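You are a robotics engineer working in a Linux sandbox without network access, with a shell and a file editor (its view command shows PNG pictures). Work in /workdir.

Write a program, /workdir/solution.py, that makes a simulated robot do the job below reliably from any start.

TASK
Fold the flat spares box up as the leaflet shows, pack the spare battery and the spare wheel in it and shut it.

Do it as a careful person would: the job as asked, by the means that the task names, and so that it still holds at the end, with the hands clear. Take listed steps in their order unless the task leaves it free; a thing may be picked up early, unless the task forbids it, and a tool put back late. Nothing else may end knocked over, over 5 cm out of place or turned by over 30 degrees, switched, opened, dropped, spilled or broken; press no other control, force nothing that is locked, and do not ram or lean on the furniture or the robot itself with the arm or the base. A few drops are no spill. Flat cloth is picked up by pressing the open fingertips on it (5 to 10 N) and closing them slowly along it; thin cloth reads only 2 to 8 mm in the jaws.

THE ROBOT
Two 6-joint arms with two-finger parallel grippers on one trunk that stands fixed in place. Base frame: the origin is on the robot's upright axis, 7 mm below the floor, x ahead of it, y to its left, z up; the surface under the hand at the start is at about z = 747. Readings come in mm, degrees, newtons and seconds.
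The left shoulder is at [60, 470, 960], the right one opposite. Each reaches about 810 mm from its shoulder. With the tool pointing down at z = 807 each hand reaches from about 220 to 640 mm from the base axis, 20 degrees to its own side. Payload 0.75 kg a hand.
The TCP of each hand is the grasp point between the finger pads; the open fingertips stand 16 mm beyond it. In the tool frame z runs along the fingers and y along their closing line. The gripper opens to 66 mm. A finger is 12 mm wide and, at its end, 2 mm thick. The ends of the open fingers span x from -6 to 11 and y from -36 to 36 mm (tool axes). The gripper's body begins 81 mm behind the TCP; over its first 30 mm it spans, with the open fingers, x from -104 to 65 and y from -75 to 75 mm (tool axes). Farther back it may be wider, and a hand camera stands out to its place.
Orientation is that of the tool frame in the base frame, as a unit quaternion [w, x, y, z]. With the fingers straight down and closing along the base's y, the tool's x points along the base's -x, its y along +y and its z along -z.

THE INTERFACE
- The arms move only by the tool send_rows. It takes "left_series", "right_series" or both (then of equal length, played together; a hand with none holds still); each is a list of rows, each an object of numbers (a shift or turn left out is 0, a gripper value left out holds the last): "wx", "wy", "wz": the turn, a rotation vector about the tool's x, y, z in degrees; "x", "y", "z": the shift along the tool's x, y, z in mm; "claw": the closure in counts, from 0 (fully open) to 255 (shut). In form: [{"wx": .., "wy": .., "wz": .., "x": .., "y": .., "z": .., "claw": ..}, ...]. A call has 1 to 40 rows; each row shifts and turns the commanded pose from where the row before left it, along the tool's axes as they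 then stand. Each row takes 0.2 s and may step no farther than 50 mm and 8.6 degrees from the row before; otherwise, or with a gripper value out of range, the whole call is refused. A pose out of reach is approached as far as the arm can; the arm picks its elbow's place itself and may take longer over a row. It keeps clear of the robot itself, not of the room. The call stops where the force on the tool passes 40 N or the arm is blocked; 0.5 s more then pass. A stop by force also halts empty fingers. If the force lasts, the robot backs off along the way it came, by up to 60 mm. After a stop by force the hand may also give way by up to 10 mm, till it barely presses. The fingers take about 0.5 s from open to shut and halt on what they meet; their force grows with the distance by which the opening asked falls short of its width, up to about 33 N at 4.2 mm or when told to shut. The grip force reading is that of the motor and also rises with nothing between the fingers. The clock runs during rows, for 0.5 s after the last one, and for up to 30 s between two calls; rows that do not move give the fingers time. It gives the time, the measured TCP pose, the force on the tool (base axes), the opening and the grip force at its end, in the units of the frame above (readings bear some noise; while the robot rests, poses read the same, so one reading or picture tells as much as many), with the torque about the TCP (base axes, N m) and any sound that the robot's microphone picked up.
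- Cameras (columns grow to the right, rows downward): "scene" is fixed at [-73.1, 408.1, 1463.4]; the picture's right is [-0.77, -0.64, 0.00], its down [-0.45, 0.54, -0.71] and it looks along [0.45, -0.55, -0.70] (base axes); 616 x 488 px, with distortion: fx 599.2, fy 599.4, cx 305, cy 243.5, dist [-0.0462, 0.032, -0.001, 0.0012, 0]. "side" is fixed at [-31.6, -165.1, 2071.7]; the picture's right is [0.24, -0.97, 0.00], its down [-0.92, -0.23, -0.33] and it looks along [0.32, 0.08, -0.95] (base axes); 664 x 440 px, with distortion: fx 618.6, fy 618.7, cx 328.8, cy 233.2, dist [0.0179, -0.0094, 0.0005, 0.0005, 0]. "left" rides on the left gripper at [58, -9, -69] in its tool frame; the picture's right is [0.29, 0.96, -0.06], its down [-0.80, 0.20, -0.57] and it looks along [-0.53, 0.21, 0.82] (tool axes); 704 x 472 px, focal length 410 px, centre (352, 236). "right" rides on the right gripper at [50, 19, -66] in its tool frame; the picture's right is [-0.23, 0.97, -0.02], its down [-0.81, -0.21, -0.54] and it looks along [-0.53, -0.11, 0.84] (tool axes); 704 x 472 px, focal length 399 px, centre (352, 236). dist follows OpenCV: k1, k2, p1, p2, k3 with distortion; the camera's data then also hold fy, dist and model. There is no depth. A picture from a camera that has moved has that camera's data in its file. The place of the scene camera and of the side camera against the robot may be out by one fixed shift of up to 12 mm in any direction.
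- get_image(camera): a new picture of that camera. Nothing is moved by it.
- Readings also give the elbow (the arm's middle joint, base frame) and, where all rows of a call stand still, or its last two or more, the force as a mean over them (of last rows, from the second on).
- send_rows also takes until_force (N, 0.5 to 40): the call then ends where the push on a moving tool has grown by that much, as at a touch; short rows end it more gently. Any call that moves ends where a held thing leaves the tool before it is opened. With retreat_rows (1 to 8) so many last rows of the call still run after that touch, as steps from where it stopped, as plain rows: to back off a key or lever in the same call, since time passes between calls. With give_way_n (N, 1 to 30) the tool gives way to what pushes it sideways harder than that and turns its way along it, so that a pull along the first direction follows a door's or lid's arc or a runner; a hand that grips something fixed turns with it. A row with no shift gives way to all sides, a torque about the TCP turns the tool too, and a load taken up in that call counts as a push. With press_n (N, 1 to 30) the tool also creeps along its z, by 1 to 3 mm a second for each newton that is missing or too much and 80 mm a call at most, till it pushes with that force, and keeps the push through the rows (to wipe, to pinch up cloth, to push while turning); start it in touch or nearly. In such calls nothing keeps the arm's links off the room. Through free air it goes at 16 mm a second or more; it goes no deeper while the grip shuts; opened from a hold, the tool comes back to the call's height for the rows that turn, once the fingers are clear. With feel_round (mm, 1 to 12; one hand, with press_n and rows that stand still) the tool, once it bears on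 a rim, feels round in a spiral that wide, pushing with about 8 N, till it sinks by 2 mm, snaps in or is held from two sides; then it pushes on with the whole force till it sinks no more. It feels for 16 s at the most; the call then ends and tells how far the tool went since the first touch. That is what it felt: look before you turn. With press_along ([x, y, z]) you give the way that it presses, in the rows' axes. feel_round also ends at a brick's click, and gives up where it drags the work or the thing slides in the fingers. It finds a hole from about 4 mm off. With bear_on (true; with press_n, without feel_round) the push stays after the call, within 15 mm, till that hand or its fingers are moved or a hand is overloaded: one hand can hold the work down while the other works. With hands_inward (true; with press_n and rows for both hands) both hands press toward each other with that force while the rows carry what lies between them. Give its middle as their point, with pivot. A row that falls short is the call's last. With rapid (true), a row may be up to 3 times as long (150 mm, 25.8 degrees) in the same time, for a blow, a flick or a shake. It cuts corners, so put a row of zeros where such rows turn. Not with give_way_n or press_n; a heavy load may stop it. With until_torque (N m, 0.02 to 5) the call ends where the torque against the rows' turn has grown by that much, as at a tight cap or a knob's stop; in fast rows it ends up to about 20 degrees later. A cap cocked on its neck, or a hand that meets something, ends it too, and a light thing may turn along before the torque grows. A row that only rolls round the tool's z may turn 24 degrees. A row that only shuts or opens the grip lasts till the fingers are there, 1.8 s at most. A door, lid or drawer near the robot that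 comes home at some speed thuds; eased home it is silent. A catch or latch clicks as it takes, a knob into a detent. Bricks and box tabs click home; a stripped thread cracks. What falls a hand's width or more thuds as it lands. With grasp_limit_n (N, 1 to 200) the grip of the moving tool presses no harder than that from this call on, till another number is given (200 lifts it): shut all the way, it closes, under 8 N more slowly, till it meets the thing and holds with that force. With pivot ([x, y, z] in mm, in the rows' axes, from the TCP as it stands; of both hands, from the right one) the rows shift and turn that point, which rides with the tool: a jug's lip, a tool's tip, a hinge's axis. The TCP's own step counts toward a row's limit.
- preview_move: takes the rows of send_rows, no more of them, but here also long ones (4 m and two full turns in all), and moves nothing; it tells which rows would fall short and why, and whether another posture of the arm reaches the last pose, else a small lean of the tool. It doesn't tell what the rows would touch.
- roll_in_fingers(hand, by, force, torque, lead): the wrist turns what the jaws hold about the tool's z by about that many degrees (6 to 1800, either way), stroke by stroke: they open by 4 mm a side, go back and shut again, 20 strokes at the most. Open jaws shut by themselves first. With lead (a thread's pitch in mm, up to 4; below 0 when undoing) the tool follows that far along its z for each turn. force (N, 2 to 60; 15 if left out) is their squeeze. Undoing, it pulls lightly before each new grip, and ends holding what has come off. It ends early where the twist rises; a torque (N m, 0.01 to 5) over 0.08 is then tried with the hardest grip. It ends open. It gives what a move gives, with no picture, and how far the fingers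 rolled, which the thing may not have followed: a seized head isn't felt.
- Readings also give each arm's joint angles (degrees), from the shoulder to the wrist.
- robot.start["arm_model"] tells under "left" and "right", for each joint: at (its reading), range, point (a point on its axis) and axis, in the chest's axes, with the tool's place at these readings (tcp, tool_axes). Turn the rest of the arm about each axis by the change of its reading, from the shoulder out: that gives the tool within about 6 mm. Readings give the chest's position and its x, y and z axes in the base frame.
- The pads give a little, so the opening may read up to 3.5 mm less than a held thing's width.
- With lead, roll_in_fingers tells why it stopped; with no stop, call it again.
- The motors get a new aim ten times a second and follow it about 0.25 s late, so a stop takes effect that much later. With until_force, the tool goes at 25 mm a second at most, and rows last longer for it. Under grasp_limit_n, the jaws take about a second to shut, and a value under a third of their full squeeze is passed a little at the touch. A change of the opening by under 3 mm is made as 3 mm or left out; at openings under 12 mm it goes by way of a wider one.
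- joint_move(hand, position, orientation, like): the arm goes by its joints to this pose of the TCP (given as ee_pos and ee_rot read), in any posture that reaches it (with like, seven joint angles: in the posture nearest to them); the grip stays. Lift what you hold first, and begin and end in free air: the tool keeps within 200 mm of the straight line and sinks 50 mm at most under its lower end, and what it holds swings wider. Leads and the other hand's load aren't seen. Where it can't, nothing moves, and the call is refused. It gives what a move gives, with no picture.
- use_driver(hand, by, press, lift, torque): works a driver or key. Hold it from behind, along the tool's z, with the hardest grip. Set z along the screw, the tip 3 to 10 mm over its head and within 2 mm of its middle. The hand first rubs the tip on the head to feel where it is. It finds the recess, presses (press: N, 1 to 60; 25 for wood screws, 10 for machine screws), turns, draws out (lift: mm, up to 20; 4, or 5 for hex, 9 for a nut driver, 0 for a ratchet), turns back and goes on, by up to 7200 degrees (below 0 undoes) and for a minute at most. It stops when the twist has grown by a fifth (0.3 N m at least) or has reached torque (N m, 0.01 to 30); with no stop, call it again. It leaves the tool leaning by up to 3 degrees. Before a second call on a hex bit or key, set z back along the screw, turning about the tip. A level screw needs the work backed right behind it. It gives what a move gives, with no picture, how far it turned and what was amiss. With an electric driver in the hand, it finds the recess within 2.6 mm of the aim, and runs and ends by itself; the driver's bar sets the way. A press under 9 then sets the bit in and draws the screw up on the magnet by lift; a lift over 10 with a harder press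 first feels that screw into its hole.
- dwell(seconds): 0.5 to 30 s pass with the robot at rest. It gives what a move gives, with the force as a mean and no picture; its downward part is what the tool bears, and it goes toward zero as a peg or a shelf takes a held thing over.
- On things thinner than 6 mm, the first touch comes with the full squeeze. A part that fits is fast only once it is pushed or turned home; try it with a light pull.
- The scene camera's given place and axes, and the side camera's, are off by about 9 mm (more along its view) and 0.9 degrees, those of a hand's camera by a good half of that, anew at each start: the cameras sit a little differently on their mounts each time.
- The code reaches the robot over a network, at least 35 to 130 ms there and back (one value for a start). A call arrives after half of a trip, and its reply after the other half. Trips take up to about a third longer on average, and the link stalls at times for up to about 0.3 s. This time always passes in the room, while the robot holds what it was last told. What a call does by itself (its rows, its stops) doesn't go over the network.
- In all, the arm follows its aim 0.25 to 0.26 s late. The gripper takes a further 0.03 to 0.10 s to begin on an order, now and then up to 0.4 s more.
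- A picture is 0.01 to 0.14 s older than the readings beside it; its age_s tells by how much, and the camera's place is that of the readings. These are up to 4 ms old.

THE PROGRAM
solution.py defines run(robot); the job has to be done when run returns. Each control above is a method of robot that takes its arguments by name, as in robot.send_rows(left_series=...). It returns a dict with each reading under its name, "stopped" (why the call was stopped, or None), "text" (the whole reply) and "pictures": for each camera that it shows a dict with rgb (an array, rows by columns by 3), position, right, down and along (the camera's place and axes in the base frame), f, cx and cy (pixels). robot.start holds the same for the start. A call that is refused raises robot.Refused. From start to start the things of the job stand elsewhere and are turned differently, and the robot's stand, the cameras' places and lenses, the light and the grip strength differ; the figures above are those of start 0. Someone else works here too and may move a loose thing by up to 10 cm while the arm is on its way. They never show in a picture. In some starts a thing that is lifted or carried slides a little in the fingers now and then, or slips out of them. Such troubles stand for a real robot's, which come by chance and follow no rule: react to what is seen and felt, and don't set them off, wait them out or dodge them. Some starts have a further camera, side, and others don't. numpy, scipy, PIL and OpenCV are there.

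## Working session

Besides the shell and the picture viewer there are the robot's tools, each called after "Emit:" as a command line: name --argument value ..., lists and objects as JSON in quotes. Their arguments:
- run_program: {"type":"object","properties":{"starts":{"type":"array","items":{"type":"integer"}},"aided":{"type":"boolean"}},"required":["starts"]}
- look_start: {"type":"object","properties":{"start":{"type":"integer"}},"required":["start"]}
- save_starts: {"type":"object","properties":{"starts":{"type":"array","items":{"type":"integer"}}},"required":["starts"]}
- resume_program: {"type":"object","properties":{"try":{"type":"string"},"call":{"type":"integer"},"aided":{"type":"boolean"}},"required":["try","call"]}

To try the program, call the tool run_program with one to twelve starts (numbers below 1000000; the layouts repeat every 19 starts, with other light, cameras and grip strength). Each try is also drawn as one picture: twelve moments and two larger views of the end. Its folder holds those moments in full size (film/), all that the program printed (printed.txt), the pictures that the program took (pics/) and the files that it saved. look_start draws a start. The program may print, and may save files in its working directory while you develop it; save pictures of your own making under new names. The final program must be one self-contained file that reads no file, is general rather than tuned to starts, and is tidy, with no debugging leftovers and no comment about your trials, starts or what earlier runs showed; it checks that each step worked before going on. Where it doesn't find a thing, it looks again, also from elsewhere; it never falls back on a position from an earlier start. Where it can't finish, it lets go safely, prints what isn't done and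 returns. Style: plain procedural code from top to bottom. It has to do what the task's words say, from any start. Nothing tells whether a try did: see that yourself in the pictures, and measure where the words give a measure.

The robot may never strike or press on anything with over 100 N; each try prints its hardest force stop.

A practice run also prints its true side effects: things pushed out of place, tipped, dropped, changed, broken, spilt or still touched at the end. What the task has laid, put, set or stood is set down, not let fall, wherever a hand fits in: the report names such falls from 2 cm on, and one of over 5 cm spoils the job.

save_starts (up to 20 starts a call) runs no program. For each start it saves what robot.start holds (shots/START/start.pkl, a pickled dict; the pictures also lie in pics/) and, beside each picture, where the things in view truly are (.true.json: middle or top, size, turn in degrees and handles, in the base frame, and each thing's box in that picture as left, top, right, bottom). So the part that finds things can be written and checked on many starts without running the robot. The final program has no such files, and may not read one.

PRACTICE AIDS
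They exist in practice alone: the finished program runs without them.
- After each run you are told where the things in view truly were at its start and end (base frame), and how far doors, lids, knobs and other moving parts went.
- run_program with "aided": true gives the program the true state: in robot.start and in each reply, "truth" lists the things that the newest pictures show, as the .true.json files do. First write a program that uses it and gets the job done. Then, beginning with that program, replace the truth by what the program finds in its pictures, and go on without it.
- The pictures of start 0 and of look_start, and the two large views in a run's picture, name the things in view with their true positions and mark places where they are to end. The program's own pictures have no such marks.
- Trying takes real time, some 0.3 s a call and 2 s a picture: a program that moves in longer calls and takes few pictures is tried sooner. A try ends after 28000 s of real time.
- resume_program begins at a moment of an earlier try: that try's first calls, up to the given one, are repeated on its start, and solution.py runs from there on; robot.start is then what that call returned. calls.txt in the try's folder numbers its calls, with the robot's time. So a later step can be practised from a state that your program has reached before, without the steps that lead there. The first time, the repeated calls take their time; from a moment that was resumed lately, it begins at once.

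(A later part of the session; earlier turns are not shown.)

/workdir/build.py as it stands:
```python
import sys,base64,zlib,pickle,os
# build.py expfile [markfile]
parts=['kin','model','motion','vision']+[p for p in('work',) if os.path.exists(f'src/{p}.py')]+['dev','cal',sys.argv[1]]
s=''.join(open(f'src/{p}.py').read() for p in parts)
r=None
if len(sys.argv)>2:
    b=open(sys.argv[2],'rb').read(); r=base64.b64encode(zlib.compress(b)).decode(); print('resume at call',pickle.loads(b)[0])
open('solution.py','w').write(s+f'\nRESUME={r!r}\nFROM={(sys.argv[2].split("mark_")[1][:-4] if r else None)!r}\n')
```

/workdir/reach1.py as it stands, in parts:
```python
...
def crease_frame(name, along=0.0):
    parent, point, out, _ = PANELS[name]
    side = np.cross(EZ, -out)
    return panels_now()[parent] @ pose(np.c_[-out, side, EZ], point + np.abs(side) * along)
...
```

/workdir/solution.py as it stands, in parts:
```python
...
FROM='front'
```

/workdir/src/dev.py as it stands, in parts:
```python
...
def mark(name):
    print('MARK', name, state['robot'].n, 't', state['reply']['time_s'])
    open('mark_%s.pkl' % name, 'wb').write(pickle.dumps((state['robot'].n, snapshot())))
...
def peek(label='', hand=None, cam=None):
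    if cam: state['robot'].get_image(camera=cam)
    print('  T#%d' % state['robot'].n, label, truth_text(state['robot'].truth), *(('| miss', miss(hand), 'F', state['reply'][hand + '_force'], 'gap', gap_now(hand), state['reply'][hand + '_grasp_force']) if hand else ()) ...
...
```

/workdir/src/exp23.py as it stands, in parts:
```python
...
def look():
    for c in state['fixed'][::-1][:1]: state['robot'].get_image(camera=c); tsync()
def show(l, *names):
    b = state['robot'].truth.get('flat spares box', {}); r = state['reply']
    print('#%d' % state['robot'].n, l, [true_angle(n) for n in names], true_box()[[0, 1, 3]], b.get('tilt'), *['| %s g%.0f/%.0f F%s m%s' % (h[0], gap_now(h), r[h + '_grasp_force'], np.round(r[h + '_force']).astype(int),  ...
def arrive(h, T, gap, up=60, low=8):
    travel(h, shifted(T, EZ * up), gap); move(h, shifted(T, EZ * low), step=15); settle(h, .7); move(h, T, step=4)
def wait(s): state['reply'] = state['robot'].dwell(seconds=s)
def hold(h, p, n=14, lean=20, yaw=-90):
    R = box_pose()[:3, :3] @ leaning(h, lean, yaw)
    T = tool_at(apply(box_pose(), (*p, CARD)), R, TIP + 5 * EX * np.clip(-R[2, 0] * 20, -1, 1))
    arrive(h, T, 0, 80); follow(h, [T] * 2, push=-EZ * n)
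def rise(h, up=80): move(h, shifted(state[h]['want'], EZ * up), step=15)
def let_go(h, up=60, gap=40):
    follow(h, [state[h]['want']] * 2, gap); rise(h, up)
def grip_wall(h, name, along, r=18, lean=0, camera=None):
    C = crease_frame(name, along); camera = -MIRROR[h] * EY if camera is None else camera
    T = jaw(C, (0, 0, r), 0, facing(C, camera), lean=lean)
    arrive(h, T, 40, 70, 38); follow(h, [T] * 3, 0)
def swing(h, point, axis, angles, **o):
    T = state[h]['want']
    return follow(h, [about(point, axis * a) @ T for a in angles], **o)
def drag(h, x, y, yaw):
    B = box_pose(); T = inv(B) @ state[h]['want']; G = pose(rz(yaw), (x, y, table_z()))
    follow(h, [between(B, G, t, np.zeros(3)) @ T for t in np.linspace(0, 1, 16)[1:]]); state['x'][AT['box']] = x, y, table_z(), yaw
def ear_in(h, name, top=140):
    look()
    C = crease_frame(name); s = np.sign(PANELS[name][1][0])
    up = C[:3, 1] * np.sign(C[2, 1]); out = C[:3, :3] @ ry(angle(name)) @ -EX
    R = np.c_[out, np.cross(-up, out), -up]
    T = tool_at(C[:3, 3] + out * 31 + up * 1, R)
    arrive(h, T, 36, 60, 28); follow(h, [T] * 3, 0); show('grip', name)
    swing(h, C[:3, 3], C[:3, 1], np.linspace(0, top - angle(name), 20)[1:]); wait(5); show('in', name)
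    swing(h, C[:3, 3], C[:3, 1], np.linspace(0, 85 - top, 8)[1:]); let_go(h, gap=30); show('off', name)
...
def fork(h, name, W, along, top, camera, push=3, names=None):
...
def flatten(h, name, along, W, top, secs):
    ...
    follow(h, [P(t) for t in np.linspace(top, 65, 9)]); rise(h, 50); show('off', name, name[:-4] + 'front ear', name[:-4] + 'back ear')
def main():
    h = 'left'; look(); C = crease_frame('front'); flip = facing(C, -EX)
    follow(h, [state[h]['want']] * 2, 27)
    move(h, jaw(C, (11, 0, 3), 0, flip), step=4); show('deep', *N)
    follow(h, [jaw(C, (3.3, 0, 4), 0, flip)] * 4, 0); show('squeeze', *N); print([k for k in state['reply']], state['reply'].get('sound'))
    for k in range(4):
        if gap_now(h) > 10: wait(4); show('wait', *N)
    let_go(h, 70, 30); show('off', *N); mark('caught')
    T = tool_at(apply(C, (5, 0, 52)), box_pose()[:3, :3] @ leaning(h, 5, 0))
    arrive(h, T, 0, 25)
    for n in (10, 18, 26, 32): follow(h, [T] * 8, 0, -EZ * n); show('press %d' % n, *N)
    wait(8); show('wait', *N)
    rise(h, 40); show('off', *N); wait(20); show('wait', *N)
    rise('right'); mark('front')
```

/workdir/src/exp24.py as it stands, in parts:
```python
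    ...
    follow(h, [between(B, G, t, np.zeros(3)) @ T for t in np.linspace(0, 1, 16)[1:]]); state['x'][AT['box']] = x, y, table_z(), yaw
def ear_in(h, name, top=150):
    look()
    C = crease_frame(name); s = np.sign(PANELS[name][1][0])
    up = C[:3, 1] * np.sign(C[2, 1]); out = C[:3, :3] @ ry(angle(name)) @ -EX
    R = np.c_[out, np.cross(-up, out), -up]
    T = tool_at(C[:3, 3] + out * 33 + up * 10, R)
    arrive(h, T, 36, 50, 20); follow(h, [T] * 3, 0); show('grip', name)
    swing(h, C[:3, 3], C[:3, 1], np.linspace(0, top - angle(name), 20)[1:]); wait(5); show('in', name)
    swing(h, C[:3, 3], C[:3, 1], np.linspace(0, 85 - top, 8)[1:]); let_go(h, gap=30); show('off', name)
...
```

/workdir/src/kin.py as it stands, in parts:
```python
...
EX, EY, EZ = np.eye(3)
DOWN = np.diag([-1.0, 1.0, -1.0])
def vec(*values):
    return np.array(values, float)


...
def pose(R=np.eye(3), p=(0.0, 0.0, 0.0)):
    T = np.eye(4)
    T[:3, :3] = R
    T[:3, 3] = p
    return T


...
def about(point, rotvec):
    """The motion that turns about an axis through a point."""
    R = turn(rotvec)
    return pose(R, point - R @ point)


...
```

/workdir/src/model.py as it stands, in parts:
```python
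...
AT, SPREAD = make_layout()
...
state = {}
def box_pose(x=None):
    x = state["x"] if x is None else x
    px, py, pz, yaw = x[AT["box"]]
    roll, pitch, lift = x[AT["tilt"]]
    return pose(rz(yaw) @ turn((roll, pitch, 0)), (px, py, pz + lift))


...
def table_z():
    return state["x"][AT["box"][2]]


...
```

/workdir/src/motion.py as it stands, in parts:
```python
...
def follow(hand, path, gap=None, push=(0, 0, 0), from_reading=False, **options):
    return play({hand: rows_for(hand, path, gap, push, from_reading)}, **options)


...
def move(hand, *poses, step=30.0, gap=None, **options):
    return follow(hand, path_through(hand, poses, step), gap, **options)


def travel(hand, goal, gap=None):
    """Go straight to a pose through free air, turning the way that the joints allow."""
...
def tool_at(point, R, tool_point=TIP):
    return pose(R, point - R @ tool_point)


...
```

```bash
cd /workdir && R=$(ls -d runs/* | tail -1); cat $R/out.txt
```

```text
#321 deep [88.6, 90.5, 67.1, 89.2, 89.2, None, None] [345.4  12.8  -0.8] 0 | l g27/1 F[-6  7  4] m[ 0 -1  1] | r g0/16 F[-1 -1 18] m[0 0 1]
#322 squeeze [89.9, 71.7, 108.5, 88.4, 88.4, None, None] [345.4  12.8  -0.8] 0 | l g8/19 F[  8 -11  -7] m[0 1 0] | r g0/17 F[-1 -1 19] m[0 0 0]
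['stopped', 'text', 'time_s', 'left_ee_pos', 'left_ee_rot', 'left_force', 'left_mean force', 'left_torque', 'left_finger_gap', 'left_grasp_force', 'left_joint angles', 'left_elbow', 'right_ee_pos', 'right_ee_rot', 'right_force', 'right_mean force', 'right_torque', 'right_finger_gap', 'right_grasp_force', 'right_joint angles', 'right_elbow', "left joints allow a turn about the tool's z of", 'chest position', 'chest axes', 'truth', 'pictures'] None
#324 off [89.6, 74.2, 104.6, 88.5, 88.5, None, None] [345.2  12.8  -0.6] 0 | l g30/0 F[-1  1 -7] m[ 1  4 -1] | r g0/17 F[ 0 -2 19] m[0 0 0]
MARK caught 324 t 637.2
   #330 heard: click, click
#330 press 10 [89.5, 80.7, 98.3, 88.7, 88.7, None, None] [345.2  12.8  -0.6] 0 | l g0/15 F[ 4 -2 12] m[-1 -1 -1] | r g0/16 F[ 1 -1 18] m[0 0 0]
#331 press 18 [89.5, 80.8, 98.2, 88.7, 88.7, None, None] [345.2  12.8  -0.6] 0 | l g0/15 F[ 2 -2 17] m[-1 -1 -1] | r g0/17 F[ 0  0 19] m[0 0 0]
#332 press 26 [89.4, 83.2, 95.9, 88.8, 88.8, None, None] [345.2  12.8  -0.6] 0 | l g0/15 F[ 5 -8 24] m[-1 -1 -1] | r g0/16 F[ 1 -1 18] m[0 0 0]
#333 press 32 [89.3, 90.5, 88.6, 89.2, 89.2, None, None] [345.2  12.8  -0.6] 0 | l g0/15 F[ 11 -13  28] m[-1 -1 -2] | r g0/17 F[ 0  0 18] m[0 0 1]
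#334 wait [89.3, 91.5, 87.6, 89.3, 89.3, None, None] [345.2  13.   -0.6] 0 | l g0/15 F[ 10 -12  28] m[-1  0 -2] | r g0/16 F[ 0 -2 17] m[0 1 0]
#335 off [89.4, 91.5, 87.6, 89.3, 89.3, None, None] [345.2  13.   -0.6] 0 | l g0/15 F[-1  0 -6] m[ 0 -2  0] | r g0/16 F[-1 -2 19] m[0 1 0]
#336 wait [89.4, 91.5, 87.6, 89.3, 89.3, None, None] [345.2  13.   -0.6] 0 | l g0/15 F[ 0  0 -6] m[ 0 -2  0] | r g0/16 F[-1 -1 19] m[0 1 0]
MARK front 337 t 684.4
```

```bash
cd /workdir && python3 - <<'E'
s=open('src/exp23.py').read()
a=s.index('def main')
s=s[:a].replace("out * 31 + up * 1, R)","out * 33 + up * 10, R)").replace("def ear_in(h, name, top=140)","def ear_in(h, name, top=150)").replace("arrive(h, T, 36, 60, 28)","arrive(h, T, 36, 50, 20)")+'''def main():
    if FROM == 'front':
        look(); grip_wall('left', 'front', 0, 18, camera=-EX); follow('left', [state['left']['want']], 0, -EZ * 8)
        ear_in('right', 'near back ear'); ear_in('right', 'far back ear')
        travel('right', tool_at(vec(345, -150, 920), DOWN))
        look(); drag('left', 345, 130, 0); look(); show('moved'); mark('backears')
    if FROM in ('front', 'backears'):
        C = crease_frame('front'); swing('left', C[:3, 3], -C[:3, 1], np.linspace(0, 11, 6)[1:], push=-EZ * 8); show('lifted', 'back', 'lid')
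        state['lift'] = about(C[:3, 3], -C[:3, 1] * 10); B = state['lift'] @ box_pose()
        state['x'][AT['tilt']] = -10, 0, B[2, 3] - table_z()
        fork('right', 'near wing', 39.6, -10, 110, -EY, 0); off_fork('right', 'near wing', 39.6, -10, 110, -EY)
        fork('right', 'far wing', 39.6, -10, 110, -EY, 0); off_fork('right', 'far wing', 39.6, -10, 110, -EY)
        fork('right', 'flap', 39.4, 0, 112, -EX, 0, ('flap', 'lid', 'back')); wait(4); off_fork('right', 'flap', 39.4, 0, 112, -EX)
        swing('left', C[:3, 3], C[:3, 1], np.linspace(0, 11, 6)[1:]); state['x'][AT['tilt']] = 0; let_go('left'); look(); mark('forked')
    hold('left', (0, -165), 14, 25)
    for n in ('near wing', 'far wing'): flatten('right', n, -25, 39.6, 160, 5)
    rise('left'); peek('end', cam='scene'); mark('wings')
def off_fork(h, name, W, along, top, camera):
    C = crease_frame(name, along)
    swing(h, C[:3, 3], -C[:3, 1], np.linspace(0, top * .45, 7)[1:])
    follow(h, [state[h]['want']] * 2, 30, grasp_limit_n=200); move(h, state[h]['want'] @ pose(p=-EZ * 45)); show('off', name)
'''
open('src/exp24.py','w').write(s)
E
python3 build.py exp24 runs/048_start10/mark_front.pkl
```

```text
resume at call 337
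```

Emit:
resume_program --try "048_start10" --call 337 --aided true

```text
start 10: the program ran to its end; ended at 776 s after 50 calls; force stops 0; side effects: pit box front is still touched; pit box inner is still touched; picture: runs/049_start10/film.png
truly, at the start (base frame, mm): flat spares box middle [390.0, -187.0, 735.0], turned 179.0 degrees; spare battery middle [449.0, 105.0, 743.0], turned -31.0 degrees; flat spares box inside top [390.0, -189.0, 737.0], turned 179.0 degrees; spare wheel middle [343.0, 54.0, 743.0], turned -85.0 degrees; flat spares box right side middle [274.0, -185.0, 735.0], turned to 0.0 degrees (shut 90.0, open 0.0); flat spares box right front ear middle [276.0, -63.0, 735.0], turned to -0.0 degrees (shut 90.0, open 0.0); flat spares box front wall middle [392.0, -66.0, 735.0], turned to -0.0 degrees (shut 90.0, open 0.0); flat spares box wall top middle [392.0, -39.0, 735.0], turned to -0.0 degrees (shut 90.0, open 0.0); flat spares box right back ear middle [272.0, -305.0, 735.0], turned to 0.0 degrees (shut 90.0, open 0.0); flat spares box back wall middle [388.0, -308.0, 735.0], turned to -0.0 degrees (shut 90.0, open 0.0); flat spares box inner wall middle [392.0, -12.0, 735.0], turned to 0.0 degrees (shut 90.0, open 0.0); flat spares box left side middle [505.0, -189.0, 735.0], turned to 0.0 degrees (shut 90.0, open 0.0); flat spares box left front ear middle [507.0, -66.0, 735.0], turned to -0.0 degrees (shut 90.0, open 0.0); flat spares box left back ear middle [503.0, -309.0, 735.0], turned to 0.0 degrees (shut 90.0, open 0.0); flat spares box right lid wing middle [280.0, -425.0, 735.0], turned to 0.0 degrees (shut 90.0, open 0.0); flat spares box lid middle [386.0, -423.0, 735.0], turned to 0.0 degrees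 (shut 90.0, open 0.0)
truly, at the end (base frame, mm): flat spares box middle [347.0, 136.0, 752.0], turned -180.0 degrees; spare battery middle [443.0, 281.0, 743.0], turned 0.0 degrees; flat spares box inside top [347.0, 134.0, 754.0], turned -180.0 degrees; spare wheel middle [330.0, 280.0, 743.0], turned -83.0 degrees; flat spares box front wall middle [347.0, 235.0, 759.0], turned to 89.5 degrees (shut 90.0, open 0.0); flat spares box inner wall middle [347.0, 229.0, 760.0], turned to 88.9 degrees (shut 90.0, open 0.0); flat spares box wall top middle [347.0, 236.0, 783.0], turned to 91.6 degrees (shut 90.0, open 0.0); flat spares box right lid wing middle [241.0, -102.0, 786.0], turned to 0.4 degrees (shut 90.0, open 0.0); flat spares box left side middle [438.0, 140.0, 776.0], turned to 89.5 degrees (shut 90.0, open 0.0); flat spares box right side middle [255.0, 140.0, 776.0], turned to 89.6 degrees (shut 90.0, open 0.0); flat spares box lid middle [347.0, -98.0, 785.0], turned to -1.1 degrees (shut 90.0, open 0.0); flat spares box right back ear middle [282.0, 45.0, 792.0], turned to 84.6 degrees (shut 90.0, open 0.0); flat spares box lid flap middle [347.0, -209.0, 798.0], turned to 0.1 degrees (shut 90.0, open 0.0); flat spares box back wall middle [347.0, 16.0, 772.0], turned to -2.2 degrees (shut 90.0, open 0.0); flat spares box left back ear middle [412.0, 46.0, 792.0], turned to 85.3 degrees (shut 90.0, open 0.0); flat spares box left lid wing middle [453.0, -101.0, 786.0], turned to 0.5 degrees (shut 90.0, open 0.0)
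truly, parts that move: flat spares box right side turns from 90 (shut) to 0 (open) degrees: 0 at the start, 0 to 89.7 on the way, 89.6 at the end; flat spares box right front ear turns from 90 (shut) to 0 (open) degrees: -0 at the start, -0 to -0 on the way, -0 at the end; flat spares box front wall turns from 90 (shut) to 0 (open) degrees: -0 at the start, -0 to 89.9 on the way, 89.5 at the end; flat spares box wall top turns from 90 (shut) to 0 (open) degrees: -0 at the start, -0 to 91.7 on the way, 91.6 at the end; flat spares box right back ear turns from 90 (shut) to 0 (open) degrees: 0 at the start, 0 to 149.6 on the way, 84.6 at the end; flat spares box back wall turns from 90 (shut) to 0 (open) degrees: -0 at the start, -2.2 to -0 on the way, -2.2 at the end; flat spares box inner wall turns from 90 (shut) to 0 (open) degrees: 0 at the start, 0 to 108.5 on the way, 88.9 at the end; flat spares box left side turns from 90 (shut) to 0 (open) degrees: 0 at the start, 0 to 89.5 on the way, 89.5 at the end
```

```bash
cd /workdir && R=$(ls -d runs/* | tail -1); cat $R/out.txt
```

```text
#350 grip [6.7] [343.6  13.4  -0.9] 0 | l g9/21 F[ 2 -1 10] m[-1 -1 -1] | r g2/22 F[4 6 7] m[ 2 -1 -1]
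#352 in [149.6] [341.6  12.2  -1.1] 1 | l g9/20 F[ 0 -4 11] m[-3 -2 -1] | r g2/21 F[-2 -5  0] m[1 2 1]
#355 off [84.6] [341.2  12.2  -1.2] 0 | l g9/21 F[ 1 -2 11] m[-3 -2 -1] | r g30/0 F[-1 -1 -6] m[ 0 -1  1]
#364 grip [9.2] [341.2  12.2  -1.2] 0 | l g9/21 F[ 1 -2 12] m[-3 -2 -1] | r g2/21 F[-1  0  3] m[2 2 0]
#366 in [150.6] [341.6  12.6  -0.9] 0 | l g9/21 F[ 0 -2 14] m[-2 -2 -1] | r g2/21 F[-12 -15   2] m[ 4 -1  0]
#369 off [85.3] [341.6  13.2  -0.9] 0 | l g9/21 F[ 0 -2 13] m[-2 -2 -1] | r g30/0 F[-1 -1 -6] m[ 4  2 -1]
#373 moved [] [347.6 132.2   0.2] 0 | l g9/21 F[ 7 -8 -4] m[ 0 -2 -1] | r g30/0 F[7 9 0] m[ 3  0 -1]
MARK backears 373 t 756.3
#374 lifted [-2.2, -1.1] [346.8 135.2   0. ] 10 | l g9/21 F[ 8 -7  1] m[ 0 -1  0] | r g30/0 F[ 8  9 -1] m[ 3  0 -1]
   #377 right hand out of reach, approached as far as the arm can: row 2 (row 2: the arm would mee
   #378 right hand out of reach, approached as far as the arm can: row 2 (row 2: the arm would mee
#378 down d 21 [0.4] [346.8 135.2   0. ] 10 | l g9/21 F[ 6 -6  1] m[ 0 -1  0] | r g60/0 F[0 1 4] m[0 0 0]
   #379 right hand out of reach, approached as far as the arm can: row 1 (row 1: the arm would mee
#379 shut [0.4] [346.8 135.2   0. ] 10 | l g9/21 F[ 8 -7  1] m[ 0 -1  0] | r g47/0 F[ 0 -4  2] m[0 0 0]
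   #380 right hand out of reach, approached as far as the arm can: row 1 (row 1: the arm would mee
#380 fork 24 [0.4] [346.8 135.4   0.1] 10 | l g9/21 F[ 7 -5  0] m[ 0 -1  0] | r g25/0 F[-2 -3  4] m[0 0 0]
#381 fork 57 [0.4] [346.8 135.4   0.1] 10 | l g9/21 F[ 7 -5  0] m[ 0 -1  0] | r g0/3 F[ -5 -10   0] m[1 6 3]
#382 fork 92 [0.4] [346.8 135.6   0.1] 10 | l g9/21 F[ 6 -6  0] m[ 0 -1  0] | r g0/4 F[-7 -9  1] m[1 6 3]
#383 fork 110 [0.4] [346.8 135.6   0.1] 10 | l g9/21 F[ 8 -7  1] m[0 0 0] | r g0/4 F[ -8 -10   2] m[0 5 3]
#386 off [0.4] [346.8 135.8   0. ] 10 | l g9/21 F[ 6 -5  1] m[0 0 0] | r g30/0 F[ 1 -1 -6] m[-2  6  2]
Traceback (most recent call last):
  File "solution.py", line 748, in run
    main()
    ~~~~^^
  File "solution.py", line 910, in main
    fork('right', 'far wing', 39.6, -10, 110, -EY, 0); off_fork('right', 'far wing', 39.6, -10, 110, -EY)
    ~~~~^^^^^^^^^^^^^^^^^^^^^^^^^^^^^^^^^^^^^^^^^^^^^
  File "solution.py", line 848, in fork
    arrive(h, shifted(P(th0, t0, g0 + 24), C[:3, 0] * (-14, -14, 0)), g0 + 24); show('down d %.0f' % d, *N)
    ~~~~~~^^^^^^^^^^^^^^^^^^^^^^^^^^^^^^^^^^^^^^^^^^^^^^^^^^^^^^^^^^^^^^^^^^^^
  File "solution.py", line 807, in arrive
    travel(h, shifted(T, EZ * up), gap); move(h, shifted(T, EZ * low), step=15); settle(h, .7); move(h, T, step=4)
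    ~~~~~~^^^^^^^^^^^^^^^^^^^^^^^^^^^^^
  File "solution.py", line 375, in travel
    raise RuntimeError("the %s hand cannot reach its work" % hand)
RuntimeError: the right hand cannot reach its work
```

```bash
cd /workdir && ls && cat build.py && cat src/kin.py src/model.py
```

```text
build.py
cams0.pkl
cams1.pkl
fit0.py
fit1.py
fit2.py
fit3.py
fit4.py
fit5.py
fit6.py
geo0.py
lib.py
m.png
mkmark.py
mont.py
mv.py
pics
plat.py
reach1.py
runs
shots
solution.py
src
start0
summ.py
top.py
truthgeo.pkl
import sys,base64,zlib,pickle,os
# build.py expfile [markfile]
parts=['kin','model','motion','vision']+[p for p in('work',) if os.path.exists(f'src/{p}.py')]+['dev','cal',sys.argv[1]]
s=''.join(open(f'src/{p}.py').read() for p in parts)
r=None
if len(sys.argv)>2:
    b=open(sys.argv[2],'rb').read(); r=base64.b64encode(zlib.compress(b)).decode(); print('resume at call',pickle.loads(b)[0])
open('solution.py','w').write(s+f'\nRESUME={r!r}\nFROM={(sys.argv[2].split("mark_")[1][:-4] if r else None)!r}\n')
import numpy as np
import cv2
from scipy.spatial.transform import Rotation

HANDS = ("left", "right")
MIRROR = {"left": -1.0, "right": 1.0}
SHOULDER = {"left": np.array([60.0, 470.0, 960.0]), "right": np.array([60.0, -470.0, 960.0])}
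UPPER_ARM = np.array([59.55, 0.0, 300.0])
FOREARM = 300.0
WRIST_TO_TCP = 199.8
JOINT_LOW = np.array([-175.0, -30.0, 27.0, -175.0, -105.0, -175.0])
JOINT_HIGH = np.array([175.0, 70.0, 178.0, 175.0, 126.0, 175.0])
EX, EY, EZ = np.eye(3)
DOWN = np.diag([-1.0, 1.0, -1.0])


def vec(*values):
    return np.array(values, float)


def sin(degrees):
    return np.sin(np.radians(degrees))


def cos(degrees):
    return np.cos(np.radians(degrees))


def unit(v):
    return v / np.linalg.norm(v)


def turn(rotvec):
    """Rotation matrix of a rotation vector in degrees."""
    return cv2.Rodrigues(np.radians(np.asarray(rotvec, float)))[0]


def turn_vector(R):
    return Rotation.from_matrix(R).as_rotvec(degrees=True)


def rx(a):
    return turn(EX * a)


def ry(a):
    return turn(EY * a)


def rz(a):
    return turn(EZ * a)


def pose(R=np.eye(3), p=(0.0, 0.0, 0.0)):
    T = np.eye(4)
    T[:3, :3] = R
    T[:3, 3] = p
    return T


def inv(T):
    return pose(T[:3, :3].T, -T[:3, :3].T @ T[:3, 3])


def apply(T, points):
    return np.asarray(points, float) @ T[:3, :3].T + T[:3, 3]


def about(point, rotvec):
    """The motion that turns about an axis through a point."""
    R = turn(rotvec)
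    return pose(R, point - R @ point)


def arm_chain(hand, q):
    """Tool pose, joint axes and points on them for six joint angles."""
    s = MIRROR[hand]
    R1 = rz(s * q[0])
    elbow = SHOULDER[hand] + R1 @ ry(q[1]) @ UPPER_ARM
    R3 = R1 @ ry(q[1] + q[2])
    wrist = elbow + FOREARM * R3[:, 2]
    R5 = R3 @ rz(s * q[3]) @ ry(q[4])
    R6 = R5 @ rz(s * q[5])
    axes = np.array([s * EZ, R1[:, 1], R1[:, 1], s * R3[:, 2], R5[:, 1], s * R5[:, 2]])
    points = np.array([SHOULDER[hand], SHOULDER[hand], elbow, wrist, wrist, wrist])
    return pose(R6, wrist + WRIST_TO_TCP * R6[:, 2]), axes, points


def joints_for(hand, T):
    """Elbow-up joint angles for a tool pose, or None if it is too far."""
    s = MIRROR[hand]
    w = T[:3, 3] - WRIST_TO_TCP * T[:3, 2] - SHOULDER[hand]
    reach, upper = np.linalg.norm(w), np.linalg.norm(UPPER_ARM)
    if reach >= upper + FOREARM:
        return None
    azimuth = np.degrees(np.arctan2(w[1], w[0]))
    slope = np.degrees(np.arctan2(np.hypot(w[0], w[1]), w[2]))
    a = np.degrees(np.arccos((upper ** 2 + reach ** 2 - FOREARM ** 2) / (2 * upper * reach)))
    b = np.degrees(np.arccos((FOREARM ** 2 + reach ** 2 - upper ** 2) / (2 * FOREARM * reach)))
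    shoulder = slope - a - np.degrees(np.arctan2(UPPER_ARM[0], UPPER_ARM[2]))
    W = (rz(azimuth) @ ry(slope + b)).T @ T[:3, :3]
    roll, bend, spin = np.degrees([np.arctan2(W[1, 2], W[0, 2]), np.arccos(np.clip(W[2, 2], -1, 1)),
                                   np.arctan2(W[2, 1], -W[2, 0])])
    return vec(s * azimuth, shoulder, slope + b - shoulder, s * roll, bend, s * spin)


def reachable(hand, T, margin=3.0):
    q = joints_for(hand, T)
    return q is not None and bool(np.all(q > JOINT_LOW + margin) and np.all(q < JOINT_HIGH - margin))


def read_pose(reply, hand):
    w, x, y, z = reply[hand + "_ee_rot"]
    return pose(Rotation.from_quat([x, y, z, w]).as_matrix(), reply[hand + "_ee_pos"])


# ---------------------------------------------------------------- the box and the fingers
# Box frame: origin under the middle of the floor panel, y toward the front wall, z up.

CARD = 3.0


def both_sides(half):
    return half + [(-x, y) for x, y in reversed(half)]


def make_panels():
    """name -> (parent, point on the crease, way that the flat panel points, outline)."""
    panels = {
        "floor": (None, (0, 0), EY, both_sides([(91.5, 96.6), (91.5, -96.6)])),
        "front": ("floor", (0, 96.6), EY, both_sides([(93, 144.6), (93, 101), (91.3, 96.6)])),
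        "rim": ("front", (0, 144.6), EY, both_sides([(88.7, 151.3), (88.7, 144.6)])),
        "inner": ("rim", (0, 151.3), EY, both_sides(
            [(32.8, 197.4), (34.8, 200.4), (65.9, 200.4), (67.9, 197.4), (85.8, 197.4), (88.7, 151.3)])),
        "back": ("floor", (0, -96.6), -EY, both_sides([(91.5, -96.6), (91.5, -144.8)])),
        "lid": ("back", (0, -144.8), -EY, both_sides([(87.3, -144.8), (87.3, -328)])),
        "flap": ("lid", (0, -328), -EY, both_sides([(82.3, -328), (70.4, -367.4)])),
    }
    for side, s in (("near", -1), ("far", 1)):
        for name, parent, (x, y), out, outline in (
                ("side", "floor", (91.5, 0), s * EX, [(91.5, 93), (139.5, 93), (139.5, -93), (91.5, -93)]),
                ("front ear", side + " side", (116, 93), EY,
                 [(94.7, 93), (94.7, 153), (127.6, 153), (137.6, 133), (137.6, 93)]),
                ("back ear", side + " side", (116, -93), -EY,
                 [(137.6, -93), (137.6, -128.3), (127.6, -148.6), (94.7, -148.6), (94.7, -93)]),
                ("wing", "lid", (87.3, -236), s * EX,
                 [(87.3, -150.3), (94.4, -152), (102.2, -157), (109.6, -164.7), (118, -177.1), (126.9, -194.6),
                  (126.9, -305.6), (87.3, -321.2)])):
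            panels[side + " " + name] = (parent, (s * x, y), out, [(s * u, v) for u, v in outline][::s])
    return {name: (parent, vec(*point, CARD / 2), out, np.array(outline, float))
            for name, (parent, point, out, outline) in panels.items()}


PANELS = make_panels()
CREASES = list(PANELS)[1:]
SLOTS = [np.array([(s * 32.1, 87.8), (s * 68.6, 87.8), (s * 68.6, 92.3), (s * 32.1, 92.3)][::s]) for s in (1, -1)]


def inside(outline, points):
    a, b = outline, np.roll(outline, -1, 0)
    x, y = points[:, :1], points[:, 1:2]
    crossing = a[:, 0] + (y - a[:, 1]) * (b[:, 0] - a[:, 0]) / (b[:, 1] - a[:, 1] + 1e-9)
    return (((a[:, 1] > y) != (b[:, 1] > y)) & (x < crossing)).sum(1) % 2 == 1


def make_edge_points():
    """Points along all outlines: panel number, place, outward normal, and whether the card is cut there."""
    rows = []
    for number, outline in [*enumerate(p[3] for p in PANELS.values()), (0, SLOTS[0]), (0, SLOTS[1])]:
        for a, b in zip(outline, np.roll(outline, -1, 0)):
            count = int(np.linalg.norm(b - a) / 4)
            along = unit(b - a)
            rows += [(number, *(a + (b - a) * (k + 0.5) / count), 0, -along[1], along[0], 0) for k in range(count)]
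    rows = np.array(rows)
    beyond = rows[:, 1:3] + 0.8 * rows[:, 4:6]
    joined = np.any([inside(p[3], beyond) & (rows[:, 0] != k) for k, p in enumerate(PANELS.values())], axis=0)
    return rows[:, 0].astype(int), rows[:, 1:4], rows[:, 4:7], ~joined


EDGE_PANEL, EDGE_POINT, EDGE_NORMAL, EDGE_CUT = make_edge_points()

TIP = vec(3.4, 0.0, 16.2)
FINGER = np.array([(-1.6, 0, 16.2), (8.4, 0, 16.2), (-1.6, 1.5, 16.2), (8.4, 1.5, 16.2),
                   (-16.6, 4.2, -25), (15.3, 4.2, -25), (-16.6, 20.1, -25), (16.4, 20.1, -25)])
OPEN = 66.0


def panel_poses(box, angles):
    """For each panel, the map from its place in the flat blank to the room."""
    poses = {"floor": box}
    for name, angle in zip(CREASES, angles):
        parent, point, out, _ = PANELS[name]
        poses[name] = poses[parent] @ about(point, vec(out[1], -out[0], 0) * angle)
    return poses


# ---------------------------------------------------------------- what is known
# One Gaussian estimate holds the box, its creases, and the errors of the joints and the cameras.

def make_layout():
    spreads = {"box": [100, 100, 12, 30], "tilt": [0.01] * 3, "shake": [0.1] * 3 + [0.4] * 3}
    spreads.update({name: [0.01] for name in CREASES})
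    for hand in HANDS:
        spreads[hand + " joints"] = [1.0, 0.6, 0.6, 2.5, 1.5, 3.0]
        spreads[hand] = [0.5] * 3 + [6.0] * 3
    for camera in ("scene", "side"):
        spreads[camera] = [1.0] * 3 + [12.0] * 3
    ends = np.cumsum([len(s) for s in spreads.values()])
    places = {name: np.arange(end - len(s), end) for (name, s), end in zip(spreads.items(), ends)}
    return places, np.concatenate(list(spreads.values()))


AT, SPREAD = make_layout()
AT_CREASES = np.concatenate([AT[name] for name in CREASES])
state = {}


def box_pose(x=None):
    x = state["x"] if x is None else x
    px, py, pz, yaw = x[AT["box"]]
    roll, pitch, lift = x[AT["tilt"]]
    return pose(rz(yaw) @ turn((roll, pitch, 0)), (px, py, pz + lift))


def panels_now(x=None):
    x = state["x"] if x is None else x
    return panel_poses(box_pose(x), x[AT_CREASES])


def angle(name):
    return float(state["x"][AT[name][0]])


def table_z():
    return state["x"][AT["box"][2]]


def loosen(name, spread):
    """Note that a part of the estimate may have changed by about so much."""
    state["P"][AT[name], AT[name]] += np.square(spread)


def expect(name, value, spread):
    state["x"][AT[name]] = value
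    loosen(name, spread)


def true_tool(hand, read, joints, x):
    """Where the tool is, given where it is read."""
    return arm_chain(hand, joints + x[AT[hand + " joints"]])[0] @ inv(arm_chain(hand, joints)[0]) @ read


def read_joints(hand):
    return np.delete(state["reply"][hand + "_joint angles"], 2)


def tool_now(hand):
    return true_tool(hand, read_pose(state["reply"], hand), read_joints(hand), state["x"])


def gap_now(hand):
    return state["reply"][hand + "_finger_gap"]
```

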